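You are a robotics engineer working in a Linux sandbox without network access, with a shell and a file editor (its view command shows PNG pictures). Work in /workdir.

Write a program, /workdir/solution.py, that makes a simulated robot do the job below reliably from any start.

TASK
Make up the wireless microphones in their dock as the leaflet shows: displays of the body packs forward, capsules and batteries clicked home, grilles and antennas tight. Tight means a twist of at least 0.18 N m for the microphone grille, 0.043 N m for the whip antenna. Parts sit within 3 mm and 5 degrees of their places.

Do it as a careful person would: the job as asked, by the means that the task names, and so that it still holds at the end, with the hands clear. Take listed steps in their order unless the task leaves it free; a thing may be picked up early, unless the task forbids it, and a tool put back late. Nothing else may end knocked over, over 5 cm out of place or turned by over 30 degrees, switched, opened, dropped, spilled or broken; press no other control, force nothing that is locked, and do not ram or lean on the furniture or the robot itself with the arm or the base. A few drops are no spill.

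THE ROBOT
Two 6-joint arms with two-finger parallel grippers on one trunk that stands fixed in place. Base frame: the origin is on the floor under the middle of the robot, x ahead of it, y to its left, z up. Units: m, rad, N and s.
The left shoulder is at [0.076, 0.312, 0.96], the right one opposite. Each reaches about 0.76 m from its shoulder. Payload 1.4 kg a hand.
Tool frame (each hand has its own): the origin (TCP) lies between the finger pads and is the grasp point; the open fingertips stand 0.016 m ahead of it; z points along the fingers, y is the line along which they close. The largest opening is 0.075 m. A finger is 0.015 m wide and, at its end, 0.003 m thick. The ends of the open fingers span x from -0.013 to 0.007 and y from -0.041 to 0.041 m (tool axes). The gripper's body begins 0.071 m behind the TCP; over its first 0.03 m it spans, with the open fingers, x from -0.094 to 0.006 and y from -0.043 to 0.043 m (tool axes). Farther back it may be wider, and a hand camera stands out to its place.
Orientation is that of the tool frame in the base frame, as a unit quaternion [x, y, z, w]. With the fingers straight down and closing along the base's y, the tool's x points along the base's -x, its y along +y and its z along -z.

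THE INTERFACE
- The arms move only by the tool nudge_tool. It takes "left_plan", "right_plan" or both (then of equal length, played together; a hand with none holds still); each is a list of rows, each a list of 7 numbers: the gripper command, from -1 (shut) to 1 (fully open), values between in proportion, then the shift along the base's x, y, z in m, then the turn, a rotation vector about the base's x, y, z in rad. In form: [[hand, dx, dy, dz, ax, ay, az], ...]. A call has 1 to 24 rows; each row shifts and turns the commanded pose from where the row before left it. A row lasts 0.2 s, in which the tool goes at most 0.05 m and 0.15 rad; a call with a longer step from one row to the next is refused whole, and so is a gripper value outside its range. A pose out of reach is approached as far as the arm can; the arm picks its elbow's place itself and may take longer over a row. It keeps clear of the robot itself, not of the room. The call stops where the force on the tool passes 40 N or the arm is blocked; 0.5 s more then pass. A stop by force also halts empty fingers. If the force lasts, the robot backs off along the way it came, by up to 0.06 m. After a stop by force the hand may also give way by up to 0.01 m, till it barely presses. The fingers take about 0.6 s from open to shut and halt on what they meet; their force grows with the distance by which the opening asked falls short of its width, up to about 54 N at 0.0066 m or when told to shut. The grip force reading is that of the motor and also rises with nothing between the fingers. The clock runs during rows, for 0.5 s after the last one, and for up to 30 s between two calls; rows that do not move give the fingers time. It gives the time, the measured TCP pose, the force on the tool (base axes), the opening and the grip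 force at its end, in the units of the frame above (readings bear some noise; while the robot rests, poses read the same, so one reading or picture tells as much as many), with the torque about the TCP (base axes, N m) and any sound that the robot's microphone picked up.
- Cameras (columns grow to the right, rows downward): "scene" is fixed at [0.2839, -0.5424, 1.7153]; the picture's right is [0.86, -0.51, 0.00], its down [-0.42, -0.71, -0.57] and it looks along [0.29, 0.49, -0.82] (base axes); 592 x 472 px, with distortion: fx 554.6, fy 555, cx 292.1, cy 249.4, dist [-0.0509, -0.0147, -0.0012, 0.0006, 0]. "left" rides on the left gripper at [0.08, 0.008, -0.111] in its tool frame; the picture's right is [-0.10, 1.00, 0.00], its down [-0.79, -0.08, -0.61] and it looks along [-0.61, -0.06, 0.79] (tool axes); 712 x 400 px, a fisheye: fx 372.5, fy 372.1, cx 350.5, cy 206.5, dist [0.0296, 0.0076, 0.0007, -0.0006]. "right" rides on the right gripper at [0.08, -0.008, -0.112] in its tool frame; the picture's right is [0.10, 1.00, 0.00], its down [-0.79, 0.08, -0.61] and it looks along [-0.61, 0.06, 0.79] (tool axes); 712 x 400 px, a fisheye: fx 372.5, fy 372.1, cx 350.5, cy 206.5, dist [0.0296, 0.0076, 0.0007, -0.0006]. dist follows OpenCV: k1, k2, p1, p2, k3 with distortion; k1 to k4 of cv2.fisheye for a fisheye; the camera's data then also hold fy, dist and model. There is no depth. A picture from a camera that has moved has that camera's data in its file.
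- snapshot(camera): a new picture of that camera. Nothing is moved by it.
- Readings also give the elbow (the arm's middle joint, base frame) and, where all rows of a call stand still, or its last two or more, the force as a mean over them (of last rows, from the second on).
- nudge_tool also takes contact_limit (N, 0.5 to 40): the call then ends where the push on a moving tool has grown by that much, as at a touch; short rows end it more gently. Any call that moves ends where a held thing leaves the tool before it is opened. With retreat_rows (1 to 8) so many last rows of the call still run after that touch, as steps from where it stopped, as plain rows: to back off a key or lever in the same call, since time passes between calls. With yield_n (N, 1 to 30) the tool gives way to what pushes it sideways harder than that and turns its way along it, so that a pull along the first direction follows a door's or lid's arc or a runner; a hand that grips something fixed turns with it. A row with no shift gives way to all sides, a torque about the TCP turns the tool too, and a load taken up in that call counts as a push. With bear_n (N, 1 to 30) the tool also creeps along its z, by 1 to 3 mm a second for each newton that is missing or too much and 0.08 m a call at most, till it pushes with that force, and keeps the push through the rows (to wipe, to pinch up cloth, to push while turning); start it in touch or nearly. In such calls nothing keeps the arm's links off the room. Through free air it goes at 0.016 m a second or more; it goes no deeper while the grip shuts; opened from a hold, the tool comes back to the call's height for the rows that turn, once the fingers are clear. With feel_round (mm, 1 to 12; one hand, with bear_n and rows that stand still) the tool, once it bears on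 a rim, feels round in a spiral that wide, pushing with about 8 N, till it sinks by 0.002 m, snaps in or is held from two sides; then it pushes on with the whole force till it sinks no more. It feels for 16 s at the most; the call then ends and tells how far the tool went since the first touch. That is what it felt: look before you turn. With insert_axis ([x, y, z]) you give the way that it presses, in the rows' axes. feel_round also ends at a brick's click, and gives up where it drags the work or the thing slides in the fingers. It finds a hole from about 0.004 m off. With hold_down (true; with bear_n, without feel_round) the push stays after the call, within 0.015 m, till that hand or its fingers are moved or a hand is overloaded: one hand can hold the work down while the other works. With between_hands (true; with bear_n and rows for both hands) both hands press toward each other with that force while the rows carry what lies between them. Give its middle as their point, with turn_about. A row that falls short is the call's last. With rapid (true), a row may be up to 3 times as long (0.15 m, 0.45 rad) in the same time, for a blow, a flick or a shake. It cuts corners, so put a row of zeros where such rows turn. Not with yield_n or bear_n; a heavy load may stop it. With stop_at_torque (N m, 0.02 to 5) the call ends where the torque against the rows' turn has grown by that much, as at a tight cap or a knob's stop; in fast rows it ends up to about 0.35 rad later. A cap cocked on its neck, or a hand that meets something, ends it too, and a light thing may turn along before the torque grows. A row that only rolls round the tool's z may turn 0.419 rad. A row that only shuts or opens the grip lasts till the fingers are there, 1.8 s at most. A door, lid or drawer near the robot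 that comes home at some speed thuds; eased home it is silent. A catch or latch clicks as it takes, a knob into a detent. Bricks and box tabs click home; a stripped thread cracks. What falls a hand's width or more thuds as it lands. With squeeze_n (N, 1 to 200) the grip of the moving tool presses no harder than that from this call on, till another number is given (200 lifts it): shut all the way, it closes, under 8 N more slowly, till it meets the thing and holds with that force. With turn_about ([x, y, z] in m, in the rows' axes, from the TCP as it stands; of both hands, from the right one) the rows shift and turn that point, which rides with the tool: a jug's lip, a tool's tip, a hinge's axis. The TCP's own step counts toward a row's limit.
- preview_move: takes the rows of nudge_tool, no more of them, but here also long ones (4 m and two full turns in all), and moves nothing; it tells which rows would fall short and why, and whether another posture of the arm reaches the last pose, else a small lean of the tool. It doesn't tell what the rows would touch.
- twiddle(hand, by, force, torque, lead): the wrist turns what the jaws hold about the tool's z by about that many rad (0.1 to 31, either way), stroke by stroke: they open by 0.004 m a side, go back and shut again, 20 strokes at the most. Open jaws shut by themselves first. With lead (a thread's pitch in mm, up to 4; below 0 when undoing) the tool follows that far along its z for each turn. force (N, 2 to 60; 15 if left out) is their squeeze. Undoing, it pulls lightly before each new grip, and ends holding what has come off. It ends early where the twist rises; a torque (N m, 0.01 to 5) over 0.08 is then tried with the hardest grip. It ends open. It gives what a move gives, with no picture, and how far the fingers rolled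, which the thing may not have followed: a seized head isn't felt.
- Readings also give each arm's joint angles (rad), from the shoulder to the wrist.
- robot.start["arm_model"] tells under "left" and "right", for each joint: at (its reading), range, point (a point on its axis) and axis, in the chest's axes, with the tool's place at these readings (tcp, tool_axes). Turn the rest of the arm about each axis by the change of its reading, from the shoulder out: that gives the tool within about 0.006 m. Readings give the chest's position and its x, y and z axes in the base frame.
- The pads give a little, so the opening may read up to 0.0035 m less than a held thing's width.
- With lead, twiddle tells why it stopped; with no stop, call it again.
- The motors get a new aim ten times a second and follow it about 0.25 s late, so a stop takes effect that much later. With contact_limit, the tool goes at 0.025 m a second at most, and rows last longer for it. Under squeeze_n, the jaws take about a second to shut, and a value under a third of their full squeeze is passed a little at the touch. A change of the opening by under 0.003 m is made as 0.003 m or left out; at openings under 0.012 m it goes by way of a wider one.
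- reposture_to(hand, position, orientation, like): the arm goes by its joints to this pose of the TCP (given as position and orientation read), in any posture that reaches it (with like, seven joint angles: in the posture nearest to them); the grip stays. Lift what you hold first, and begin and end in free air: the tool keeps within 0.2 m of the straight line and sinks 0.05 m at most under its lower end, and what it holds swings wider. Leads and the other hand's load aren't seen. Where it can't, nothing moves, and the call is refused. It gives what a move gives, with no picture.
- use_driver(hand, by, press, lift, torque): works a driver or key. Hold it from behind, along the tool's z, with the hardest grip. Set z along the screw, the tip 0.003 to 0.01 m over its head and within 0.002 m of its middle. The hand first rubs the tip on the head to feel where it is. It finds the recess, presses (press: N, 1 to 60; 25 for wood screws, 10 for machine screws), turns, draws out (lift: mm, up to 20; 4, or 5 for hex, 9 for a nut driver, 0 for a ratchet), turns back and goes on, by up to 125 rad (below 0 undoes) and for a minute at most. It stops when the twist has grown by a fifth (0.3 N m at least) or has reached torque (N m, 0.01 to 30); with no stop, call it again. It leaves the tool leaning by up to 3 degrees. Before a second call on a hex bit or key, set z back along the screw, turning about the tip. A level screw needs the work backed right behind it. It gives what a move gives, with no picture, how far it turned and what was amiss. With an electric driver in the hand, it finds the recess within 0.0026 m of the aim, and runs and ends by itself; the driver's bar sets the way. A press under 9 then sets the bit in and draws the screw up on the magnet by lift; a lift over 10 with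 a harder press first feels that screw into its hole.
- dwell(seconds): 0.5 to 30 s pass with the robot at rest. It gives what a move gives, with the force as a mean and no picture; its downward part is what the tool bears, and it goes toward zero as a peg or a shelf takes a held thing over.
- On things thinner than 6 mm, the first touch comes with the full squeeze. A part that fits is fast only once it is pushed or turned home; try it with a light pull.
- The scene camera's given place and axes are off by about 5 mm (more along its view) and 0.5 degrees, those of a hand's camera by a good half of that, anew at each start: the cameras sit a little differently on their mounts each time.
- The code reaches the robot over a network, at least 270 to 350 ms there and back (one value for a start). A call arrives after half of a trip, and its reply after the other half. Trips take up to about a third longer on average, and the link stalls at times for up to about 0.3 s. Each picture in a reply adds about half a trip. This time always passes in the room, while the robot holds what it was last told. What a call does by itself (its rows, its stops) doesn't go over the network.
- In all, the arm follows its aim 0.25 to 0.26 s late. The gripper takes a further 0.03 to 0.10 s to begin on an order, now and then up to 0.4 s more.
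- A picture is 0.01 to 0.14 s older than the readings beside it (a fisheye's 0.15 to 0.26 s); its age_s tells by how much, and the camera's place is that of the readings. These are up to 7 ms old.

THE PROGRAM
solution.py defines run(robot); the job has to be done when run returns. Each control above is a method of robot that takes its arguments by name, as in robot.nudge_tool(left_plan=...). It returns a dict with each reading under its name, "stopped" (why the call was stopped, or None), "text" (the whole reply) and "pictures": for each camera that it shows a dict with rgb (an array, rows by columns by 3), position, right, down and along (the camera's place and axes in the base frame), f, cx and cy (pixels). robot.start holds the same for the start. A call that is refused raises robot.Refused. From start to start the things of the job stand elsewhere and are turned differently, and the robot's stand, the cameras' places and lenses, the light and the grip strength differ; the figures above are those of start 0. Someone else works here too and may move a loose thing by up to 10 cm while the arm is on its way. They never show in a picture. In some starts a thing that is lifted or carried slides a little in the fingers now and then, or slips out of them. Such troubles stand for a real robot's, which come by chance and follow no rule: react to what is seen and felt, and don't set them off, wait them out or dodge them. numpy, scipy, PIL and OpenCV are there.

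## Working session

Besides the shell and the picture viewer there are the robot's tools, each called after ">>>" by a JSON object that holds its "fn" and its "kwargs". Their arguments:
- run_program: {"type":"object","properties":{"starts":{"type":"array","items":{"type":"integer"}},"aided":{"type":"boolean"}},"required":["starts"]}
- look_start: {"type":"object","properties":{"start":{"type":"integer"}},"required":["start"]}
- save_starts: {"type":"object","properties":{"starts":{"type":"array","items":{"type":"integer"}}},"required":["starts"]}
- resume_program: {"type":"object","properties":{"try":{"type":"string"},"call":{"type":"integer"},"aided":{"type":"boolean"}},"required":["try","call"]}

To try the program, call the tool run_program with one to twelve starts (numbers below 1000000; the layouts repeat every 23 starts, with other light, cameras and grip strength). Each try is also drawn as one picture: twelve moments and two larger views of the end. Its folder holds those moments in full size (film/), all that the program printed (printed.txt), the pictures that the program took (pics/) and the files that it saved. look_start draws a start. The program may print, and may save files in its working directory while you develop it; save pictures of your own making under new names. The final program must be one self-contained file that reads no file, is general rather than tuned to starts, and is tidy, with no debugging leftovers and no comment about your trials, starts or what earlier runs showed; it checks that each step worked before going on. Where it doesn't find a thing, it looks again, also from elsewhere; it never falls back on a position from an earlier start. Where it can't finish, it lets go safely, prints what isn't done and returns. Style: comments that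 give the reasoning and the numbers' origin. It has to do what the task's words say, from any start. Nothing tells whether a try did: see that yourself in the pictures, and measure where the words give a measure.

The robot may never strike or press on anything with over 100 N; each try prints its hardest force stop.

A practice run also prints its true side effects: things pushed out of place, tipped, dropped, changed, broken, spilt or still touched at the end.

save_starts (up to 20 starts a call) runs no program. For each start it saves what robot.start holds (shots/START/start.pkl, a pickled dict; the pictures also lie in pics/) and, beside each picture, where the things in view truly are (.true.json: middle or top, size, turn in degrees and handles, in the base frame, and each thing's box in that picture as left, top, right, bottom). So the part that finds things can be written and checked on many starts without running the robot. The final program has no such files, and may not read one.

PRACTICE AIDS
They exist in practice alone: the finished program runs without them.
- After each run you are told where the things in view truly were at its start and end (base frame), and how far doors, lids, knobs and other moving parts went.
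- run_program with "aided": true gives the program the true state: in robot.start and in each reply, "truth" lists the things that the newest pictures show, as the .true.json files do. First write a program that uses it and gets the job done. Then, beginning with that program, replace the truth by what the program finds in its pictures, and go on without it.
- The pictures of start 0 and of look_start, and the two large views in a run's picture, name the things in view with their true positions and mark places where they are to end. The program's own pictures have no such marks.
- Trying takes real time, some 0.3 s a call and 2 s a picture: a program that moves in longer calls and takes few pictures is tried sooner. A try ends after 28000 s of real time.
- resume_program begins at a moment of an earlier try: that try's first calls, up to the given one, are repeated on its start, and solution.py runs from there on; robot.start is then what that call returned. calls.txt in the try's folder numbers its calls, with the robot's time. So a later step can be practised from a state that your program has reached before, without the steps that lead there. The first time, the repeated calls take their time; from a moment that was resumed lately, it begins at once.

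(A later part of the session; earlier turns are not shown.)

```bash
cd /workdir && sed -n '/^class Arm/,$p' src/d_arm.py
```

```text
class Arm:
    """Also a frame of the estimate: the tool as it truly lies.

    The readings come from the motors. Against pictures, the true tool follows from them to about half a
    millimetre with a shifted and tilted base, an offset and some backlash in each joint, and a sag
    that grows with the torque on it. The means and spreads below are those found so; the filter
    learns the rest from each picture.
    """

    shape = None

    def __init__(self, robot, side, estimate):
        self.robot, self.side, self.estimate = robot, side, estimate
        self.base = Frame(estimate, None, shift(BASE[side]) @ rot_y(-0.015), spread_of((10, 6, 5), (0.3, 0.4, 0.4)))
        self.offset = estimate.add(np.array([10, 10, 10, 45, 40, 35]) * MM)
        self.backlash = estimate.add(np.full(6, 0.6 * MM), np.array([-2.1, -0.4, 0, 0, -1.0, -0.8]) * MM)
        self.sag = estimate.add(np.array([0, 8, 15, 25, 30, 5]) * MM, np.array([0, 23, 0, 60, 105, 0]) * MM)
        self.tip = estimate.add(spread_of(1.0, 0.2))
        self.play = estimate.add(PLAY)
        self.lean, self.lag = np.zeros(6), Lag(side)
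        self.grip, self.load, self.q, self.partner, self.heard = 1.0, None, None, None, ''
        self.take(robot.start)
        self.home, self.goal, self.command = HOME * MIRROR[side], self.q, self.q
        self.aim, self.aim_unsure = self.read, False
        self.reserve = 0.0  # room that the robot has been found to want round itself beyond the usual
        self.lens = robot.start['pictures'][side]
        self.mount = inverse(self.read) @ camera_pose(self.lens)
        self.camera = Frame(estimate, self, self.mount, spread_of(2.5, 0.35))

    def take(self, reply):
        """Note the readings of a reply."""
        side = self.side
        angles, mirror = reply[side + '_joint angles'], 1 if side == 'left' else -1
        self.angles = np.array([-mirror * angles[0], angles[1], angles[3], angles[4],
                                mirror * (angles[5] - np.pi / 2), -mirror * angles[6]])
        self.time, self.width = reply['time'], reply[side + '_width']
        self.force = np.array(reply[side + '_contact_force'])
        self.torque = np.array(reply[side + '_wrist_torque'])
        self.set_read(pose(Rotation.from_quat(reply[side + '_orientation']).as_matrix(), reply[side + '_position']))

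    def set_read(self, read):
        """Joint angles from both kinds of reading: the pose alone fixes a stretched elbow poorly."""
        J = jacobian(self.side, self.angles)
        weight = np.array([1 / 0.1] * 3 + [1 / 0.5] * 3) ** 2
        miss = gap(read, tool_at(self.side, self.angles))
        q = self.angles + np.linalg.solve(J.T @ (J * weight[:, None]) + np.eye(6) / 2.0 ** 2, J.T @ (weight * miss))
        if self.q is not None:
            self.estimate.fade(self.play, np.exp(-np.linalg.norm(q - self.q) / 0.4), PLAY)
        self.read, self.q = read, q

    def bend(self, q):
        x = self.estimate.x
        return x[self.offset] + x[self.backlash] * self.lean + x[self.sag] * levers(self.side, q)

    def ends(self):
        x = self.estimate.x
        return self.base.T @ shift(-BASE[self.side]), small_move(x[self.tip] + x[self.play])

    def tool(self, q):
        """The true tool pose at these joint readings."""
        return self.frames(q)[-1]

    def joints(self, T):
        """The joint readings at which the tool truly has this pose."""
        base, tip = self.ends()
        q = joints_for(self.side, inverse(base) @ T @ inverse(tip))
        stretched = q[..., 2] < ELBOW_BEND
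        q = q - self.bend(q)
        q[..., 2] -= stretched
        return q

    @property
    def T(self):
        return self.tool(self.q)

    @property
    def parked(self):
        return np.abs(self.goal - self.home).max() < 0.1

    def rates(self):
        T = self.T
        J = adjoint(np.eye(3), T[:3, 3]) @ jacobian(self.side, self.q)
        A = self.base.rates()
        A[:, self.offset], A[:, self.backlash], A[:, self.sag] = J, J * self.lean, J * levers(self.side, self.q)
        A[:, self.tip] = A[:, self.play] = adjoint(T[:3, :3], T[:3, 3])
        return A

    def row_to(self, command):
        """Rows that bring the robot's aim to these joint angles."""
        self.command = np.clip(command, JOINT_LOW + 0.004, JOINT_HIGH - 0.004)
        target = tool_at(self.side, self.command)
        step, self.aim = gap(target, self.aim), target
        parts = int(max(np.linalg.norm(step[:3]) / 0.049, np.linalg.norm(step[3:]) / 0.149)) + 1
        return [[self.grip, *(step / parts)]] * parts

    def jacobian_at(self, point, q=None):
        """How a point that rides with the tool shifts for each joint."""
        q = self.q if q is None else q
        J = jacobian(self.side, q)
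        return J[:3] + np.cross(J[3:].T, point - self.tool(q)[:3, 3]).T

    def rows(self, path, speed=1.0, push=None):
        """Rows that lead the joints along a path, each commanded ahead by its friction lag.

        `push` is (force, point) or one such for each waypoint: the joints are commanded so far beyond
        the path that their springs add up to just that force there, without a sideways share.
        """
        if joint_room(np.asarray(path)).min() < -0.02:
            raise Trouble('a pose is out of reach of the %s arm' % self.side)
        rows, at, turned_at = [], self.q, self.q.copy()
        threshold = np.array([1.0, 2.0, 3.0, 3.0, 2.0, 3.0]) * MM
        pushes = push if isinstance(push, list) else [push] * len(path)
        for q, push in zip(path, pushes):
            step = gap(tool_at(self.side, q), tool_at(self.side, at))
            count = max(np.linalg.norm(step[:3]) / 0.04, np.linalg.norm(step[3:]) / 0.12, np.abs(q - at).max() / 0.12)
            for k in np.linspace(0, 1, int(count / speed) + 2)[1:]:
                now = at + k * (q - at)
                flip = (np.abs(now - turned_at) > threshold) & (np.sign(now - turned_at) != self.lean)
                self.lean = np.where(flip, np.sign(now - turned_at), self.lean)
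                turned_at = np.where((now - turned_at) * self.lean > 0, now, turned_at)
                spring = 0 if push is None else push[0] @ self.jacobian_at(push[1], now) / STIFFNESS
                rows += self.row_to(now + self.lag.at(now, self.lean) + spring)
            at = q
        self.goal = at
        return rows

    def lose_aim(self):
        """The robot has changed its aim by itself. Take it to be what would hold the arm where it is."""
        self.goal, self.command = self.q, self.q + self.lag.at(self.q, self.lean)
        self.aim, self.aim_unsure = tool_at(self.side, self.command), True
        self.lag.estimate.reset(self.lag.drift, spread_of(2, 0.3))

    def take_back(self, rows):
        """These last rows are not going to be played."""
        for row in reversed(rows):
            self.aim = moved(self.aim, -np.array(row[1:]))
        self.goal, self.command = self.q, joints_for(self.side, self.aim)

    def play_rows(self, rows, **options):
        """The robot cuts short a row that would take it too near itself, and the rows after it then go astray.
        So longer moves are previewed, and any shortfall ends a move."""
        for first in range(0, len(rows), 24):
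            name, last = self.side + '_plan', first + 24
            try:
                warning = self.robot.preview_move(**{name: rows[first:last]})['text'] if len(rows) > 3 else ''
                if '(row 1:' in warning and first == 0:
                    last = 3  # it is too near already, and has to get away
                elif 'short by' in warning:
                    self.take_back(rows[first:])
                    self.reserve += 5 * MM
                    raise Trouble('the %s arm would come too near the robot itself' % self.side)
                reply = self.robot.nudge_tool(**{name: rows[first:last]}, **options)
            except self.robot.Refused as refusal:
                self.take_back(rows[first:])
                raise Trouble('the %s arm refused a move: %s' % (self.side, refusal)) from refusal
            self.take(reply)
            self.partner.take(reply)
            self.heard += reply.get('heard') or ''
            if reply['stopped'] or 'short by' in warning + reply['text']:
                self.lose_aim()
                self.reserve += 5 * MM * (not reply['stopped'])
                raise Trouble('the %s arm was stopped: %s' % (self.side, reply['stopped'] or 'it fell short'))

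    def follow(self, path, speed=1.0, push=None, free=True, rest=0):
        """Go along a path of joint readings. After a move in free air, learn from where it ended."""
        start = self.q
        self.play_rows(self.rows(path, speed, push) + [[self.grip] + [0.0] * 6] * rest)
        if not free:
            return
        surprise = gap(self.aim, tool_at(self.side, self.q + self.lag.at(self.q, self.lean)))
        if self.aim_unsure:
            self.lose_aim()
            self.aim_unsure = False
        elif np.linalg.norm(surprise[:3]) > (0.028 if self.load else 0.018) or np.linalg.norm(surprise[3:]) > 0.07:
            # Friction, and a load's unknown weight, explain a third of that at most: the arm has met something.
            print('   [%d] surprise' % self.robot.n, surprise * 1e3, 'q', self.q * 100, 'F', self.force)  # DEV
            self.goal, self.aim_unsure = self.q, True
            raise Trouble('the %s arm did not get where it was sent' % self.side)
        else:
            drift = self.lag.learn(self.q, self.lean, self.command - self.q, np.linalg.norm(self.q - start))
            self.aim = moved(self.aim, -drift)
            self.command = self.command - np.linalg.pinv(jacobian(self.side, self.command), 0.005) @ drift

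    def give_at(self, point):
        """How a point of the tool shifts for each newton on it, as a matrix."""
        J = self.jacobian_at(point)
        return J / STIFFNESS @ J.T

    def allow_for_strain(self):
        """Under a light push, the links bend by a millimetre or two more than the motors read."""
        self.estimate.loosen(self.play, spread_of(1.0, 0.3))

    def trim(self, change):
        """Move only some joints. The others' commands stay, so friction holds them just where they are."""
        lean, self.lean = self.lean, np.where(change != 0, np.sign(change), self.lean)
        slack = self.lag.at(self.q, self.lean) - self.lag.at(self.q, lean)
        half = self.row_to(self.command + slack)
        self.play_rows(half + self.row_to(self.command + change))
        self.goal = self.q

    def line(self, T, start=None):
        """Joint readings along a straight line of the tool to a true pose."""
        start = self.tool(self.goal) if start is None else start
        step = gap(T, start)
        count = int(max(np.linalg.norm(step[:3]) / 0.012, np.linalg.norm(step[3:]) / 0.06)) + 1
        return self.joints(np.array([moved(start, step * k / count) for k in range(1, count + 1)]))

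    def go(self, T, speed=0.4, within=None, point=(0, 0, 0)):
        """Go straight to a true pose; then correct till a point of the tool is `within` that of its place."""
        self.follow(self.line(T), speed)
        for _ in range(4 if within else 0):
            miss = place(T, point) - place(self.T, point)
            if max(np.hypot(*miss[:2]), abs(miss[2])) < within and np.abs(gap(T, self.T)[3:]).max() < DEG:
                break
            self.follow([self.joints(T)])

    def open_to(self, width):
        self.grip = float(np.clip(2 * width / WIDEST - 1, -1, 1))
        self.play_rows([[self.grip] + [0.0] * 6])

    def shut(self, squeeze):
        self.grip = -1.0
        self.play_rows([[self.grip] + [0.0] * 6] * 3, squeeze_n=squeeze)

    def frames(self, q, as_read=False):
        """Shoulder, elbow, pitch joint, wrist and tool as they truly lie, or as the robot itself takes them to."""
        if as_read:
            return arm_frames(self.side, q)
        base, tip = self.ends()
        *links, tool = (base @ f for f in arm_frames(self.side, q + self.bend(q)))
        return *links, tool @ tip

    def bodies(self, T=None, width=None):
        """The hand's shapes with their poses, as it is now or for another tool pose and opening."""
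        T, width = self.T if T is None else T, self.width if width is None else width
        return [(PALM, T)] + [(shape, T @ shift(0, sign * width / 2, 0)) for shape, sign in zip(FINGERS, (-1, 1))]

    def balls(self, frames=None):
        """Centres and radii of balls that enclose the camera, its strut, the gripper's motor, the wrist's and the links.

        Their sizes are fitted to the places at which previews say that the arms would meet.
        """
        shoulder, elbow, pitch, wrist, tool = frames or self.frames(self.q)
        camera = self.mount[:3, 3]
        groups = [(tool, 0.022, [camera - 0.009 * self.mount[:3, 2]]),
                  (tool, 0.012, [(x, camera[1], -0.112) for x in (0.02, 0.04, 0.06)]),
                  (tool, 0.034, [(-0.044, 0, z) for z in (-0.115, -0.15)]),
                  (wrist, 0.036, [(x, 0, 0) for x in (0, -0.036, -0.073)]),
                  (pitch, 0.036, [(0, 0, 0.037)]), (pitch, 0.052, [(0, 0, 0)]),
                  (elbow, 0.058, [(-0.035 * (1 - k), 0, k * FOREARM) for k in np.arange(6) / 6]),
                  (shoulder, 0.068, [(0, 0, k * UPPER_ARM) for k in np.arange(4) / 4])]
        return (np.concatenate([place(frame, centres) for frame, _, centres in groups], -2),
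                np.array([radius for _, radius, centres in groups for _ in centres]))
```

```bash
cd /workdir && export OPENBLAS_NUM_THREADS=1 PYTHONPATH=$PYTHONPATH:dev; grep -v "^  drag [a-z ]* [0-9]* 0\.[0-9]* \[" runs/063_start162/dbg.txt | sed -n '/INJECTED drop of antenna/,/== CH2 handle/p' | grep -v "creep\|register\|  draw\|align" | cut -c1-130; python3 - <<'EOF'
import pickle,numpy as np
for k in range(62,94):
    o=pickle.load(open(f'runs/063_start162/ov/{k:03d}.pkl','rb'))
    print(k,[(*(T[:3,3]*1e3+45*T[:3,2]).round().astype(int).tolist(),int(np.degrees(np.arccos(np.clip(T[2,2],-1,1))))) for n,T in o['bodies'] if n=='antenna' and T[2,2]<.99],end=' ')
EOF
```

```text
INJECTED drop of antenna on dock antenn(678 -40 749 y-93 t90)
CH4 antenna: (injected)
   weight antenna [0.2]
the antenna slipped out of the left hand
   look 64 [322] scene 1.3s poor:handle 9/0.35, beige pack 9/0.55 +antenna
== CH4 antenna  t=644
   look 65 [325] right 1.5s  -antenna
CH4 antenna: the antenna is gone from its place
   look 66 [328] scene 1.3s poor:handle 10/0.40, beige pack 10/0.40 +antenna
== CH4 antenna  t=660
   look 67 [331] right 2.4s poor:handle 20/0.27 -antenna
CH4 antenna: the antenna is gone from its place
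   look 68 [334] scene 1.4s poor:handle 11/0.35, beige pack 10/0.60 +antenna
== CH4 antenna  t=676
   look 69 [337] right 0.6s poor:antenna 31/0.55 
  legs [('right', -90, 3, 1.8, 1.7), ('right', 80, 3, 2.3, 1.2)]
   look 70 [343] right 1.2s  -antenna
CH4 antenna: the antenna is not where it was thought to be
   look 71 [346] scene 1.3s poor:handle 9/0.37, beige pack 10/0.60 
== CH4 antenna  t=708
   look 72 [351] right 0.6s  +antenna
   look 73 [356] scene 0.4s poor:handle 15/0.58 
   look 74 [359] left 1.1s  ~handle ~handle
   look 75 [364] right 1.1s  
  drag left tilt 30 roll 37 [26. 37. 24.] [-10.4 -38.6   0. ] dock(558 -13 765 y110 t0)
   look 76 [370] left 0.9s poor:beige pack 128/0.50 
   look 77 [374] left 0.6s poor:beige pack 199/0.42 
   thought [550.8 -56.4 765. ]
   look 78 [406] scene 0.5s poor:handle 23/0.55, handle 24/0.58 ~dock
   look 79 [409] right 0.4s  
   look 80 [411] right 0.5s  
   look 81 [414] right 0.4s  
   now [542.2 -53.  764.5] dock(539 -50 765 y126 t0)
  drag left tilt 59 roll 89 [-7.8  2.4 41.2] [-70.  121.2   0. ] antenn(678 -40 749 y-93 t90)
   look 82 [422] left 1.1s  
   look 83 [426] left 0.1s  
   thought [604.9  95.7 748.1]
   look 84 [463] left 1.3s  -antenna
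CH4 antenna: the antenna is gone from its place
   look 85 [466] scene 1.3s poor:handle 23/0.46 +antenna
== CH4 antenna  t=932
   look 86 [469] right 1.0s  -antenna
CH4 antenna: the antenna is gone from its place
   look 87 [472] scene 1.3s poor:handle 23/0.48 +antenna
== CH4 antenna  t=946
   look 88 [475] right 1.6s poor:antenna 89/0.51 
  drag right tilt 30 roll -15 [-2.3 -0.6 42.2] [-20.7 -77.3   0. ] antenn(379 -315 788 y-90 t0)
   look 89 [479] right 1.9s  -antenna
CH4 antenna: the antenna is not where it was thought to be
   look 90 [484] scene 1.1s  +antenna
== CH4 antenna  t=987
   look 91 [487] right 1.5s poor:beige pack 8/0.43 -antenna
CH4 antenna: the antenna is gone from its place
   look 92 [490] scene 1.4s poor:handle 23/0.50 
== CH2 handle  t=1002
62 [] 63 [] 64 [(351, -318, 754, 102)] 65 [] 66 [(348, -314, 757, 93)] 67 [] 68 [(351, -323, 755, 102)] 69 [(348, -325, 760, 99)] 70 [] 71 [] 72 [(684, -44, 748, 90)] 73 [(684, -44, 748, 90)] 74 [(684, -44, 748, 90)] 75 [(684, -44, 748, 90)] 76 [(684, -44, 748, 90)] 77 [(684, -44, 748, 90)] 78 [(684, -44, 748, 90)] 79 [(684, -44, 748, 90)] 80 [(684, -44, 748, 90)] 81 [(684, -44, 748, 90)] 82 [(683, -43, 748, 90)] 83 [(683, -43, 748, 90)] 84 [] 85 [(351, -317, 754, 102)] 86 [] 87 [(351, -323, 757, 98)] 88 [(350, -319, 751, 96)] 89 [] 90 [(344, -310, 766, 68)] 91 [] 92 [] 93 [(348, -299, 758, 82)] 
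```

```bash
cd /workdir && export OPENBLAS_NUM_THREADS=1 PYTHONPATH=$PYTHONPATH:dev; python3 dev/t93.py 063_start162:351,-320,755,80:64,65,69,70,88,89 063_start162:680,-40,750,90:82,83,84
```

```text
(no output)
```

View /workdir/view/a.png

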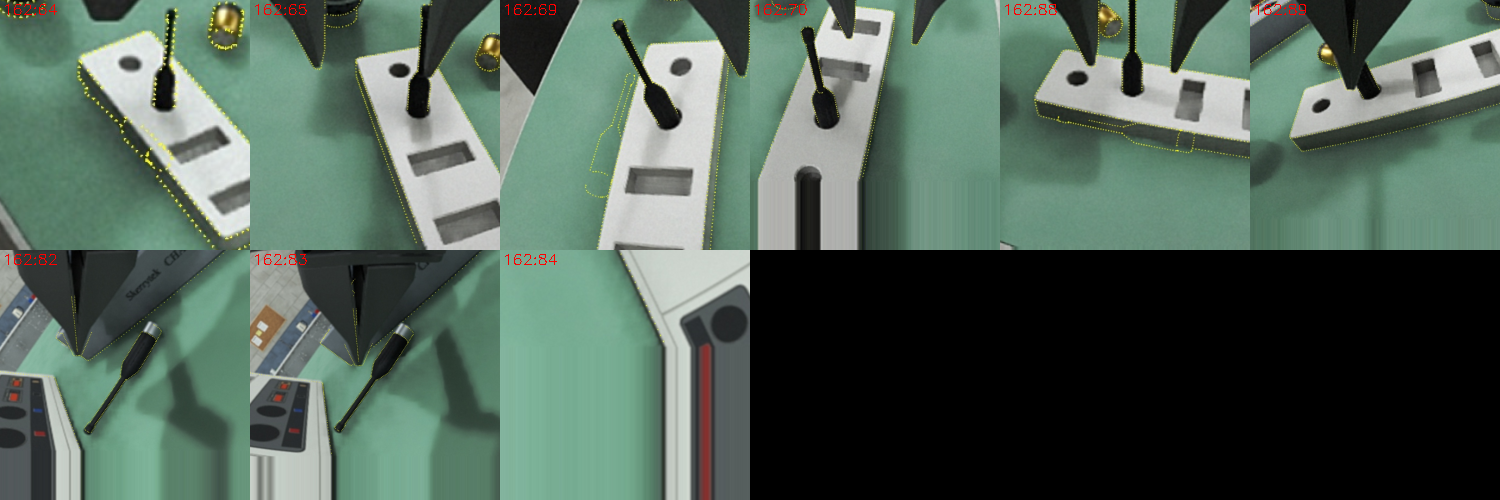

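```bash
cd /workdir && export OPENBLAS_NUM_THREADS=1 PYTHONPATH=$PYTHONPATH:dev; cat > dev/t100.py <<'EOF'
from t95 import *
from collections import defaultdict
R=defaultdict(lambda:defaultdict(list))
for run,name,on,ok in DATA:
    for o in ok[:3]:
        v=View(o['picture'],o['T']); cv=Canvas(v); fi=iter(FINGERS[::-1]+FINGERS)
        B=[(next(fi) if n=='finger' else PALM if n=='palm' else SH[n],T) for n,T in o['bodies']]
        for k,(s,T) in enumerate(B):
            if s in (HOLDER,ANTENNA,BLACK_PACK,HANDLE):
                at,d=cv.covered(s,T)
                if len(at)<30: continue
                own=render(v.eye,cv.rays(at),B)[2]==k
                z=(v.eye+cv.rays(at)*d[:,None])[:,2]-TABLE_Z
                m=np.zeros(cv.depth.shape,np.uint8); m.flat[at[own&((z<.0152)|(s is not HOLDER))]]=1; m=cv2.erode(m,np.ones((3,3)))>0
                if m.sum()>15: R[s.name][run].append(np.percentile(cv.tints[m][:,2],[20,50]))
for n in R:
    print(n,' '.join('%s:%.1f/%.1f/%.1f'%(r,np.percentile(np.array(a)[:,0],10),*np.percentile(np.array(a)[:,1],[50,90])) for r,a in R[n].items()))
EOF
python3 dev/t100.py
```

```text
handle 161:3.9/4.4/4.6 162:3.6/4.3/4.4 164:3.7/4.3/4.4 166:3.6/4.2/4.5 167:3.7/4.3/4.5 168:3.6/4.3/4.5 169:3.8/4.1/4.3 170:3.8/4.2/4.4 174:4.0/4.4/4.5 175:3.6/4.3/4.5
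black pack 161:3.2/3.8/4.0 162:3.6/3.8/4.2 164:3.8/4.1/4.2 166:3.4/3.8/4.0 167:3.8/4.1/4.3 168:3.7/4.3/4.6 169:3.7/3.9/4.1 170:3.6/4.3/4.5 174:3.6/3.8/3.9 175:3.6/4.5/4.6
antenna 161:3.0/3.6/3.9 162:2.9/3.3/3.9 164:3.0/3.6/4.1 166:3.1/3.6/3.7 167:3.1/3.5/3.6 168:2.9/3.3/3.6 169:3.1/3.4/3.9 170:3.2/3.6/3.9 174:3.0/3.4/3.6 175:3.1/3.7/4.0
holder 161:4.2/5.0/5.3 162:3.9/4.5/5.1 164:3.6/4.1/5.3 166:4.5/4.8/5.4 167:4.2/4.7/4.9 168:3.7/4.4/4.9 169:4.1/4.2/4.6 170:4.6/5.4/5.4 174:4.4/4.9/5.0 175:4.5/4.8/5.2
```

```bash
cd /workdir && export OPENBLAS_NUM_THREADS=1 PYTHONPATH=$PYTHONPATH:dev && python3 - <<'EOF'
from ed import edit
edit('src/c_vision2.py',
('''        """Let a known thing account for its pixels; the holder only for pale ones, since things stand in it."""
        at, depth = self.covered(shape, T)
        self.depth.flat[at] = depth
        self.misfit[self.grown(at, 2) & ((shape is not HOLDER) | (self.tints[..., 2] > 4.4))] = 0
''','''        """Let a known thing account for its pixels. Things stand in the holder, so its top accounts only for pale
        ones, and its shaded walls for all that are brighter than an antenna."""
        at, depth = self.covered(shape, T)
        self.depth.flat[at] = depth
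        own, light = self.grown(at, 2), self.tints[..., 2]
        if shape is HOLDER:
            walls = at[self.view.eye[2] + depth * self.rays(at)[:, 2] < TABLE_Z + HOLDER.size[2] - MM]
            own = (own & (light > 4.4)) | (self.grown(walls, 2) & (light > 3.85))
        self.misfit[own] = 0
'''))
edit('src/i_job.py',
('''                world.look()
        self.clear_hands(put_down=True)
''','''                if not set(world.lost) - self.missing:
                    world.look()
        self.clear_hands(put_down=True)
'''))
edit('src/g_skills.py',
('''                self.clear_up(thing, 2 * CLEAR_GRAIN)
''','''                self.clear_up(thing, CLEAR_GRAIN * (1 if thing.fell else 2))
'''),
('''            if thing.grain < np.inf or not thing.loose:
''','''            if thing.grain < (CLEAR_GRAIN if thing.fell else np.inf) or not thing.loose:
'''))
EOF
cat > dev/t101.py <<'EOF'
# phantoms: seek a fallen part that is not there (all known things painted)
from t95 import *
n=0; hits=[]; ims=[]; t0=time.time()
files=sorted(glob.glob('runs/063_start*/ov/*.pkl'))[int(sys.argv[1])::int(sys.argv[2])]
for f in files:
    o=pickle.load(open(f,'rb'))
    if len([1 for nm,T in o['bodies'] if nm not in('finger','palm')])<3 or int(f[-7:-4])<10: continue
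    o['t']={'centre':[9,9,9]}
    for shape in (ANTENNA,CAPSULE,BATTERY,BLACK_PACK,HANDLE,RED_RING):
        w,cv,th,c,_=scene_of(shape,o); v=cv.view; outline=np.array([[.26,-.6],[.26,.6],[.8,.6],[.8,-.6]]); cv.blank(cv.covered(TRUNK,np.eye(4))[0],6); cv.keep_to(outline)
        offers=w.offers(cv,th,w.guesses(cv,th,outline)); r=None; n+=1
        while offers and r is None:
            best=[x for x in offers[:3] if x[0]>.7*offers[0][0]]; r=w.polish(cv,th,best); offers=offers[len(best):]
        if r:
            c=place(r[0],shape.centre)
            if any(TRUE_SHAPES.get(t['name']) is shape and np.linalg.norm(t['centre']-c)<.03 for t in o['truth'] or []): continue
            hits.append((f[14:17],f[-7:-4],shape.name))
            u=v.project(c); rr=int((shape.radius+.025)/v.grain(c)); im=cv2.resize(cv2.getRectSubPix(v.rgb,(2*rr+1,2*rr+1),tuple(map(float,u))),(160,160),interpolation=cv2.INTER_CUBIC)
            e=Edges(v,[(shape,r[0])],[0],rr/20)
            for p in (v.project(e.points([(shape,r[0])]))-u)*160/(2*rr+1)+79.5: cv2.circle(im,(int(p[0]*8),int(p[1]*8)),6,(255,255,0),-1,8,3)
            im=im[::-1,::-1].copy() if v.fisheye else im; cv2.putText(im,' '.join(hits[-1]),(2,14),0,.45,(255,0,255),1); ims.append(im)
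print(len(hits),'of',n,'%.0fs'%(time.time()-t0))
ims+=[np.zeros((160,160,3),np.uint8)]*(-len(ims)%10 if ims else 10); cv2.imwrite(os.environ.get('OUT','view/a.png'),np.vstack([np.hstack(ims[i:i+10]) for i in range(0,len(ims),10)])[...,::-1])
EOF
cat > dev/t101.sh <<'EOF'
OUT=/tmp/a.png python3 dev/t101.py 0 14 & OUT=/tmp/b.png python3 dev/t101.py 7 14; wait
python3 -c "
import cv2,numpy as np; cv2.imwrite('view/a.png',np.vstack([cv2.imread('/tmp/a.png'),cv2.imread('/tmp/b.png')]))"
EOF
timeout 560 sh dev/t101.sh
```

```text
5 of 186 170s
5 of 198 208s
```

View /workdir/view/a.png

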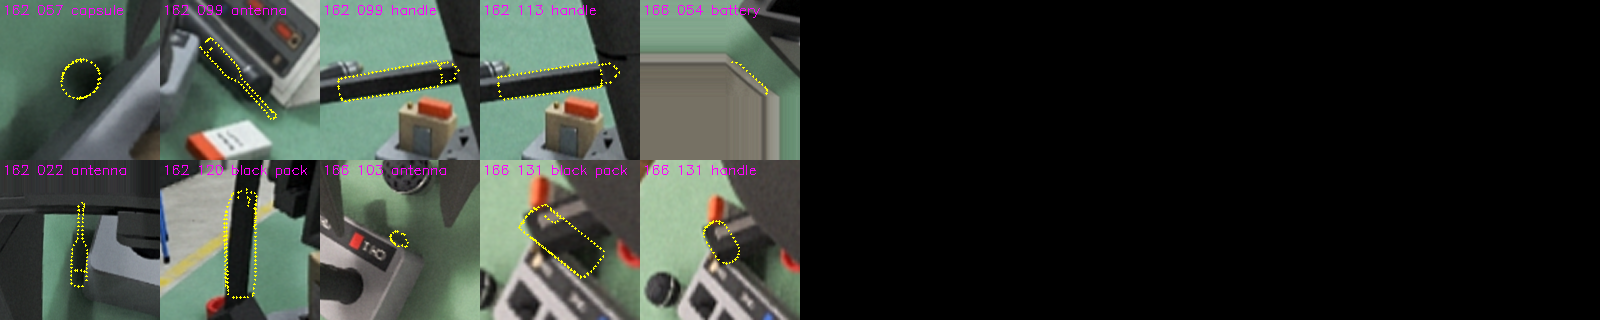

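```bash
cd /workdir && export OPENBLAS_NUM_THREADS=1 PYTHONPATH=$PYTHONPATH:dev; (python3 dev/t90.py 3 2>&1 | tail -4 | cut -c1-200) & (timeout 400 python3 dev/t80.py 2>&1 | tail -7 | cut -c1-200); wait; echo; sh dev/t95.sh | grep " of "; sh dev/fall.sh | grep -v "^   \(bare\|align\|overlap\)\|lost \[\] off \[\]"
```

```text
2046_scene 3.1s [ 0.5 -1.3  2.7] up [ 13.2 -69.8  15. ] d1.30 [20.4 95.8]
2051_right 1.6s [0.8 0.5 0.7] up [  6.5 -71.3  17.4] d0.46 [45.4 98.9]
2054_right 0.4s [0.9 1.1 0.7] up [  3.9 -71.4  18.2] d0.46 [ 56. 100.]

## 173 109 [0.449, -0.319, 0.758]: [0.46 108/72 e8] [0.43 106/73 e8] [0.14 109/71 e7] [0.24 106/72 e7] [0.46 106/72 e8] [0.46 106/72 e8] [0.46 106/72 e8] [0.39 108/72 e8] [0.46 104/72 e9] 
## 174 110 [0.425, -0.313, 0.759]: [0.43 110/-165 e7] [0.27 109/-165 e6] [0.30 107/-163 e5] [0.46 g9o0] [0.43 107/-165 e5] [0.43 107/-167 e9] [0.44 107/-166 e6] [0.43 108/-165 e6] 
## 176 81 [0.362, -0.365, 0.755]: [0.47 83/-110 e4] [0.47 83/-110 e4] [0.47 83/-110 e4] [0.22 90/-105 e10] [0.49 83/-109 e5] [0.18 81/-110 e4] 
## 180 90 [0.527, -0.207, 0.749]: [0.25 90/-52 e7] [0.20 90/-51 e6] [0.17 90/-52 e6] 
## 181 90 [0.446, -0.145, 0.764]: [0.45 g9o0] [0.47 91/-169 e2] [0.41 106/-168 e6] [0.45 g9o0] [0.47 94/-170 e2] [0.43 108/-166 e7] 
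## 181 90 [0.493, -0.13, 0.765]: [0.48 94/-170 e50] [0.47 99/-167 e51] [0.44 96/-170 e51] [0.46 108/-166 e52] [0.48 90/133 e3] [0.47 104/-167 e51] 0.516575777305747

41 of 108 2.0 s each
39 of 101 2.0 s each
33 11s rms 1.7 lost [] off ['battery 3']
66 11s rms 0.8 lost ['capsule'] off []
```

```bash
cd /workdir && export OPENBLAS_NUM_THREADS=1 PYTHONPATH=$PYTHONPATH:dev; (python3 dev/dry.py -f0.15 12 2>&1 | tail -3 | cut -c1-300) & (python3 dev/dry.py -s9 -f0.1 20 2>&1 | tail -3 | cut -c1-300); wait; sh dev/final.sh; diff dev/final_061.py solution.py | grep '^>' | cut -c1-170 | head -130
```

```text
L20 cpu 59 t 1213 looks 109:   drag right tilt 50 roll 101 [19.4  1.1 71.4] [-69.3  40.    0. ] -
L12 cpu 107 t 2409 looks 238: (held back) | CH1 handle: injected | CH1 grille: injected | (slip grille) | CH2 grille: the grille slipped out of the right hand | CH4 beige pack: injected | (slip battery) | CH3 battery: the battery slipped out of the right hand
3446 solution.py
>     """A `mottled` shape shows many other colours besides those of its solids. If it is large, it would fit in many ways
>     into its own picture; then a `fringe` of points (mm) just outside its edges says where the table should show."""
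>     def __init__(self, name, solids, mottled=False, fringe=()):
>         self.name, self.solids, self.mottled, self.fringe = name, solids, mottled, np.multiply(fringe, MM)
> RINGS = RED_RING, BLUE_RING = tuple(
>     Shape(name, [tube(17.7, 0, 11.8, colour)] + [spot(13.5, z, bore, trust=0.5, vague=True) for z in (0, 11.8)])
>     for name, colour, bore in (('red ring', (205, 75, 62), (90, 80, 62)), ('blue ring', (68, 118, 200), (58, 85, 95))))
> def most_alike(shape, T, old):
>     """Of all the poses in which a shape looks just as in T, the one that is turned least from an old pose."""
>     poses = T @ rot_z(np.arange(0, 360, 3 if shape in ROUND else 180 if shape in (BATTERY, HOLDER) else 360) * DEG)
>     if shape in RINGS:  # both faces are alike, so it is never upside down
>         poses = np.concatenate([poses, poses @ upside_down(shape)])
>         poses = poses[poses[:, 2, 2] > -0.3]
>     return poses[np.sum(poses[:, :3, :3] * old[:3, :3], (1, 2)).argmax()]
> 
> 
>     return np.linalg.norm(place(A - B, shape.centre)) < within and np.linalg.norm(gap(A, B)[3:]) < 25 * DEG
> 
> 
> def turned_round(shape, T, angle):
>     """A pose turned about the vertical through the middle of what shows by its colour."""
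>     middle = place(T, (0, 0, 24 * MM) if shape is ANTENNA else shape.centre)
>     return shift(middle) @ rot_z(angle) @ shift(-middle) @ T
>         """Let a known thing account for its pixels. Things stand in the holder, so its top accounts only for pale
>         ones, and its shaded walls for all that are brighter than an antenna."""
>         own, light = self.grown(at, 2), self.tints[..., 2]
>         if shape is HOLDER:
>             walls = at[self.view.eye[2] + depth * self.rays(at)[:, 2] < TABLE_Z + HOLDER.size[2] - MM]
>             own = (own & (light > 4.4)) | (self.grown(walls, 2) & (light > 3.85))
>         self.misfit[own] = 0
>         level = TABLE_Z + min(place(rest, shape.centre)[2], 0.05)  # of a tall thing only the foot shows against the table
>         xy = self.view.on_level(self.view.rays(2 * np.c_[columns, rows]), level)[:, :2]
>             worth = self.rate(shape, poses, swatch_count).evidence
>             if len(shape.fringe):
>                 at, in_picture = self.under(self.view.project(place(poses, shape.fringe)))
>                 worth *= 0.2 + np.mean(in_picture & (self.table[at] < 4), 1)
>             return worth.reshape(tries.shape[:-1])
>                                   PAPER, tapered=True), brick((-210, 210), (0, 193), (0, 1), PAPER)], mottled=True,
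>                 fringe=[(x, -15, 0) for x in range(-210, 211, 30)] + [(x, 0.53 * z, z) for x in (-225, 225) for z in range(0, 200, 25)])
> PERCHED = spread_of(0.8, 1.8)
>     """Whether a fallen part rests on a curve or on another thing, so that its height and tilt are not exactly known."""
>     flat = shift(0, 0, TABLE_Z) @ np.array(RESTS.get(shape, [UPRIGHT]) + FALLS.get(shape, []) * (shape is not GRILLE))
>     across = np.inf if shape in ROUND else 0.06
>     return not np.all(np.abs(np.abs(flat[:, 2]) - np.abs(T[2])) < [across, across, 0.06, 4 * MM], 1).any()
>     def near(self, thing, point):
>         return [t for t in self.things if t is not thing and t.shape.distance(place(inverse(t.T), point)) < thing.shape.radius + 0.015]
> 
>     def gaps(self, thing, poses):
>         """For a stack of poses of a thing: its least gap to the table, to the other things, and to either on its freest side.
> 
>         A thing at rest touches something on all sides of its middle.
>         """
>         points = place(poses, thing.shape.skin)
>         to_table = points[..., 2] - TABLE_Z
>         to_others = np.min([to_table + 1] + [t.shape.distance(place(inverse(t.T), points)) for t in self.near(thing, points.mean((0, 1)))], 0)
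>         sides = np.moveaxis((points - points.mean(1, keepdims=True)) @ rot_z(np.arange(0, 360, 30) * DEG)[:, :3, 0].T, -1, 0) > 0
>         return to_table.min(1), to_others.min(1), np.where(sides, np.minimum(to_table, to_others), 1).min(2).max(0)
> 
>     def propped(self, canvas, thing, T):
>         """The best pose of a part that looks much as if it had the pose T, but may lean or lie on other things.
> 
>         Poses are tilted and slid along the line of sight by chance. Those that fit the colours and could be at rest breed.
>         """
>         shape, poses = thing.shape, T[None]
>         for step in np.geomspace(1, 0.05, 14):
>             poses, chance = np.resize(poses, (240, 4, 4)), step * self.rng.normal(size=(7, 240))
>             middles = place(poses, [shape.centre])[:, 0]
>             slides = 0.15 * shape.radius * chance[:3].T + 0.015 * chance[3, :, None] * unit(canvas.view.eye - middles)
>             poses = shift(middles + slides) @ rot_x(chance[4] / 2) @ rot_y(chance[5] / 2) @ rot_z(chance[6] / 4) @ shift(-middles) @ poses
>             to_table, to_others, freest = self.gaps(thing, poses)
>             least = np.minimum(to_table, to_others)
>             poses = shift(0, 0, -least) @ poses
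>             unrest = np.maximum(freest, to_others) - least
>             poses = poses[np.argsort(-canvas.rate(shape, poses, 150).evidence * np.exp(-unrest / (0.015 + 0.03 * step)))[:20]]
>         return poses[0]
> 
>         if not thing.fell or shape in LARGE:
>             return guesses
>         # A pose on the table says nothing of a part that lies on the holder, since that would hide it.
>         rough = [T for _, T, parent in guesses if not parent]
>         for holder, rest in product(self.all(HOLDER), rests):
>             rough += list(canvas.search(shape, shift(0, 0, HOLDER.size[2]) @ rest,
>                                         lambda xy: allowed(xy) & (np.linalg.norm(xy - holder.middle[:2], axis=1) < 0.12), self.rng))
>         rough = np.reshape([T for T in rough if self.near(thing, place(T, shape.centre))], (-1, 4, 4))
>         rating = canvas.rate(shape, rough)
>         worth = rating.evidence * (rating.match > 0.4)
>         return guesses + [(0.9, self.propped(canvas, thing, turned_round(shape, rough[k], angle)), None)
>                           for k in np.argsort(-worth)[:2] if worth[k] > 10 for angle in (0, np.pi)]
>     def borne(self, thing, T):
>         """Whether a fallen part can lie in a pose: outside all else, and flat on the table unless something holds it up."""
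>         if not thing.fell or thing.shape in LARGE + [GRILLE]:
>             return True
>         _, to_others, freest = self.gaps(thing, T[None])
>         return to_others > -4 * MM and (max(to_others, freest) < 4 * MM or not perched(thing.shape, T))
>             if not parent and shape is not GRILLE and perched(shape, T):
>                 play = np.maximum(play, PERCHED)
>                 attempt(odds, turned_round(shape, T, angle), parent)
>         if shape in LARGE + [HANDLE]:
>         # Good edges may make up for unclear surroundings: the leaflet can't be a piece of something larger, and what has
>         # fallen may lie in deep shadow. A grille that has rolled lies in its own, and its collar gleams.
>             slack = 0.17 if thing.may_roll else max(agreed - 0.8, 0) * (shape is LEAFLET or (thing.fell and shape not in LARGE))
>             if agreed > 0.55 - slack and canvas.stands_free(shape, T) > 0.7 - slack and (parent or self.borne(thing, T)):
>                 return most_alike(shape, T, thing.T), parent
>         # Of two things that seem to stand in one place, the smaller is a piece of the larger or its shadow. The
>         # leaflet is too thin for that to show, so whatever touches it when it is found is sought anew.
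>                 least = 2 * MM if large.shape is LEAFLET and large in found and not small.seat else -5 * MM
>                 if large.shape.distance(place(inverse(large.T) @ small.T, small.shape.skin)).min() < least:
>             thing.rest_on(None, T, PERCHED if perched(thing.shape, T) else RESTING)
>                 self.clear_up(thing, CLEAR_GRAIN * (1 if thing.fell else 2))
>             if thing.grain < (CLEAR_GRAIN if thing.fell else np.inf) or not thing.loose:
>         # From here it may just be hidden. That is believed once it has been seen in its place again from elsewhere.
>         hidden = self.failures and thing in self.seen and self.seen[thing][0] <= 8 and thing.root.grain < np.inf
>         if (missed and not hidden) or np.linalg.norm(gap(thing.T, was) / spread_of(25, 25)) > 1:
>             thing.fell |= self.failures > 0  # by now it is likelier to have been knocked over
>                 if not set(world.lost) - self.missing:
>                     world.look()
```

```bash
cd /workdir && cp solution.py dev/final_064.py && cp -r src dev/src_064 && sh dev/prune.sh runs/063_* runs/061_start214 >/dev/null 2>&1; grep -c "DEV\|INJECTED" solution.py
```

```text
0
```

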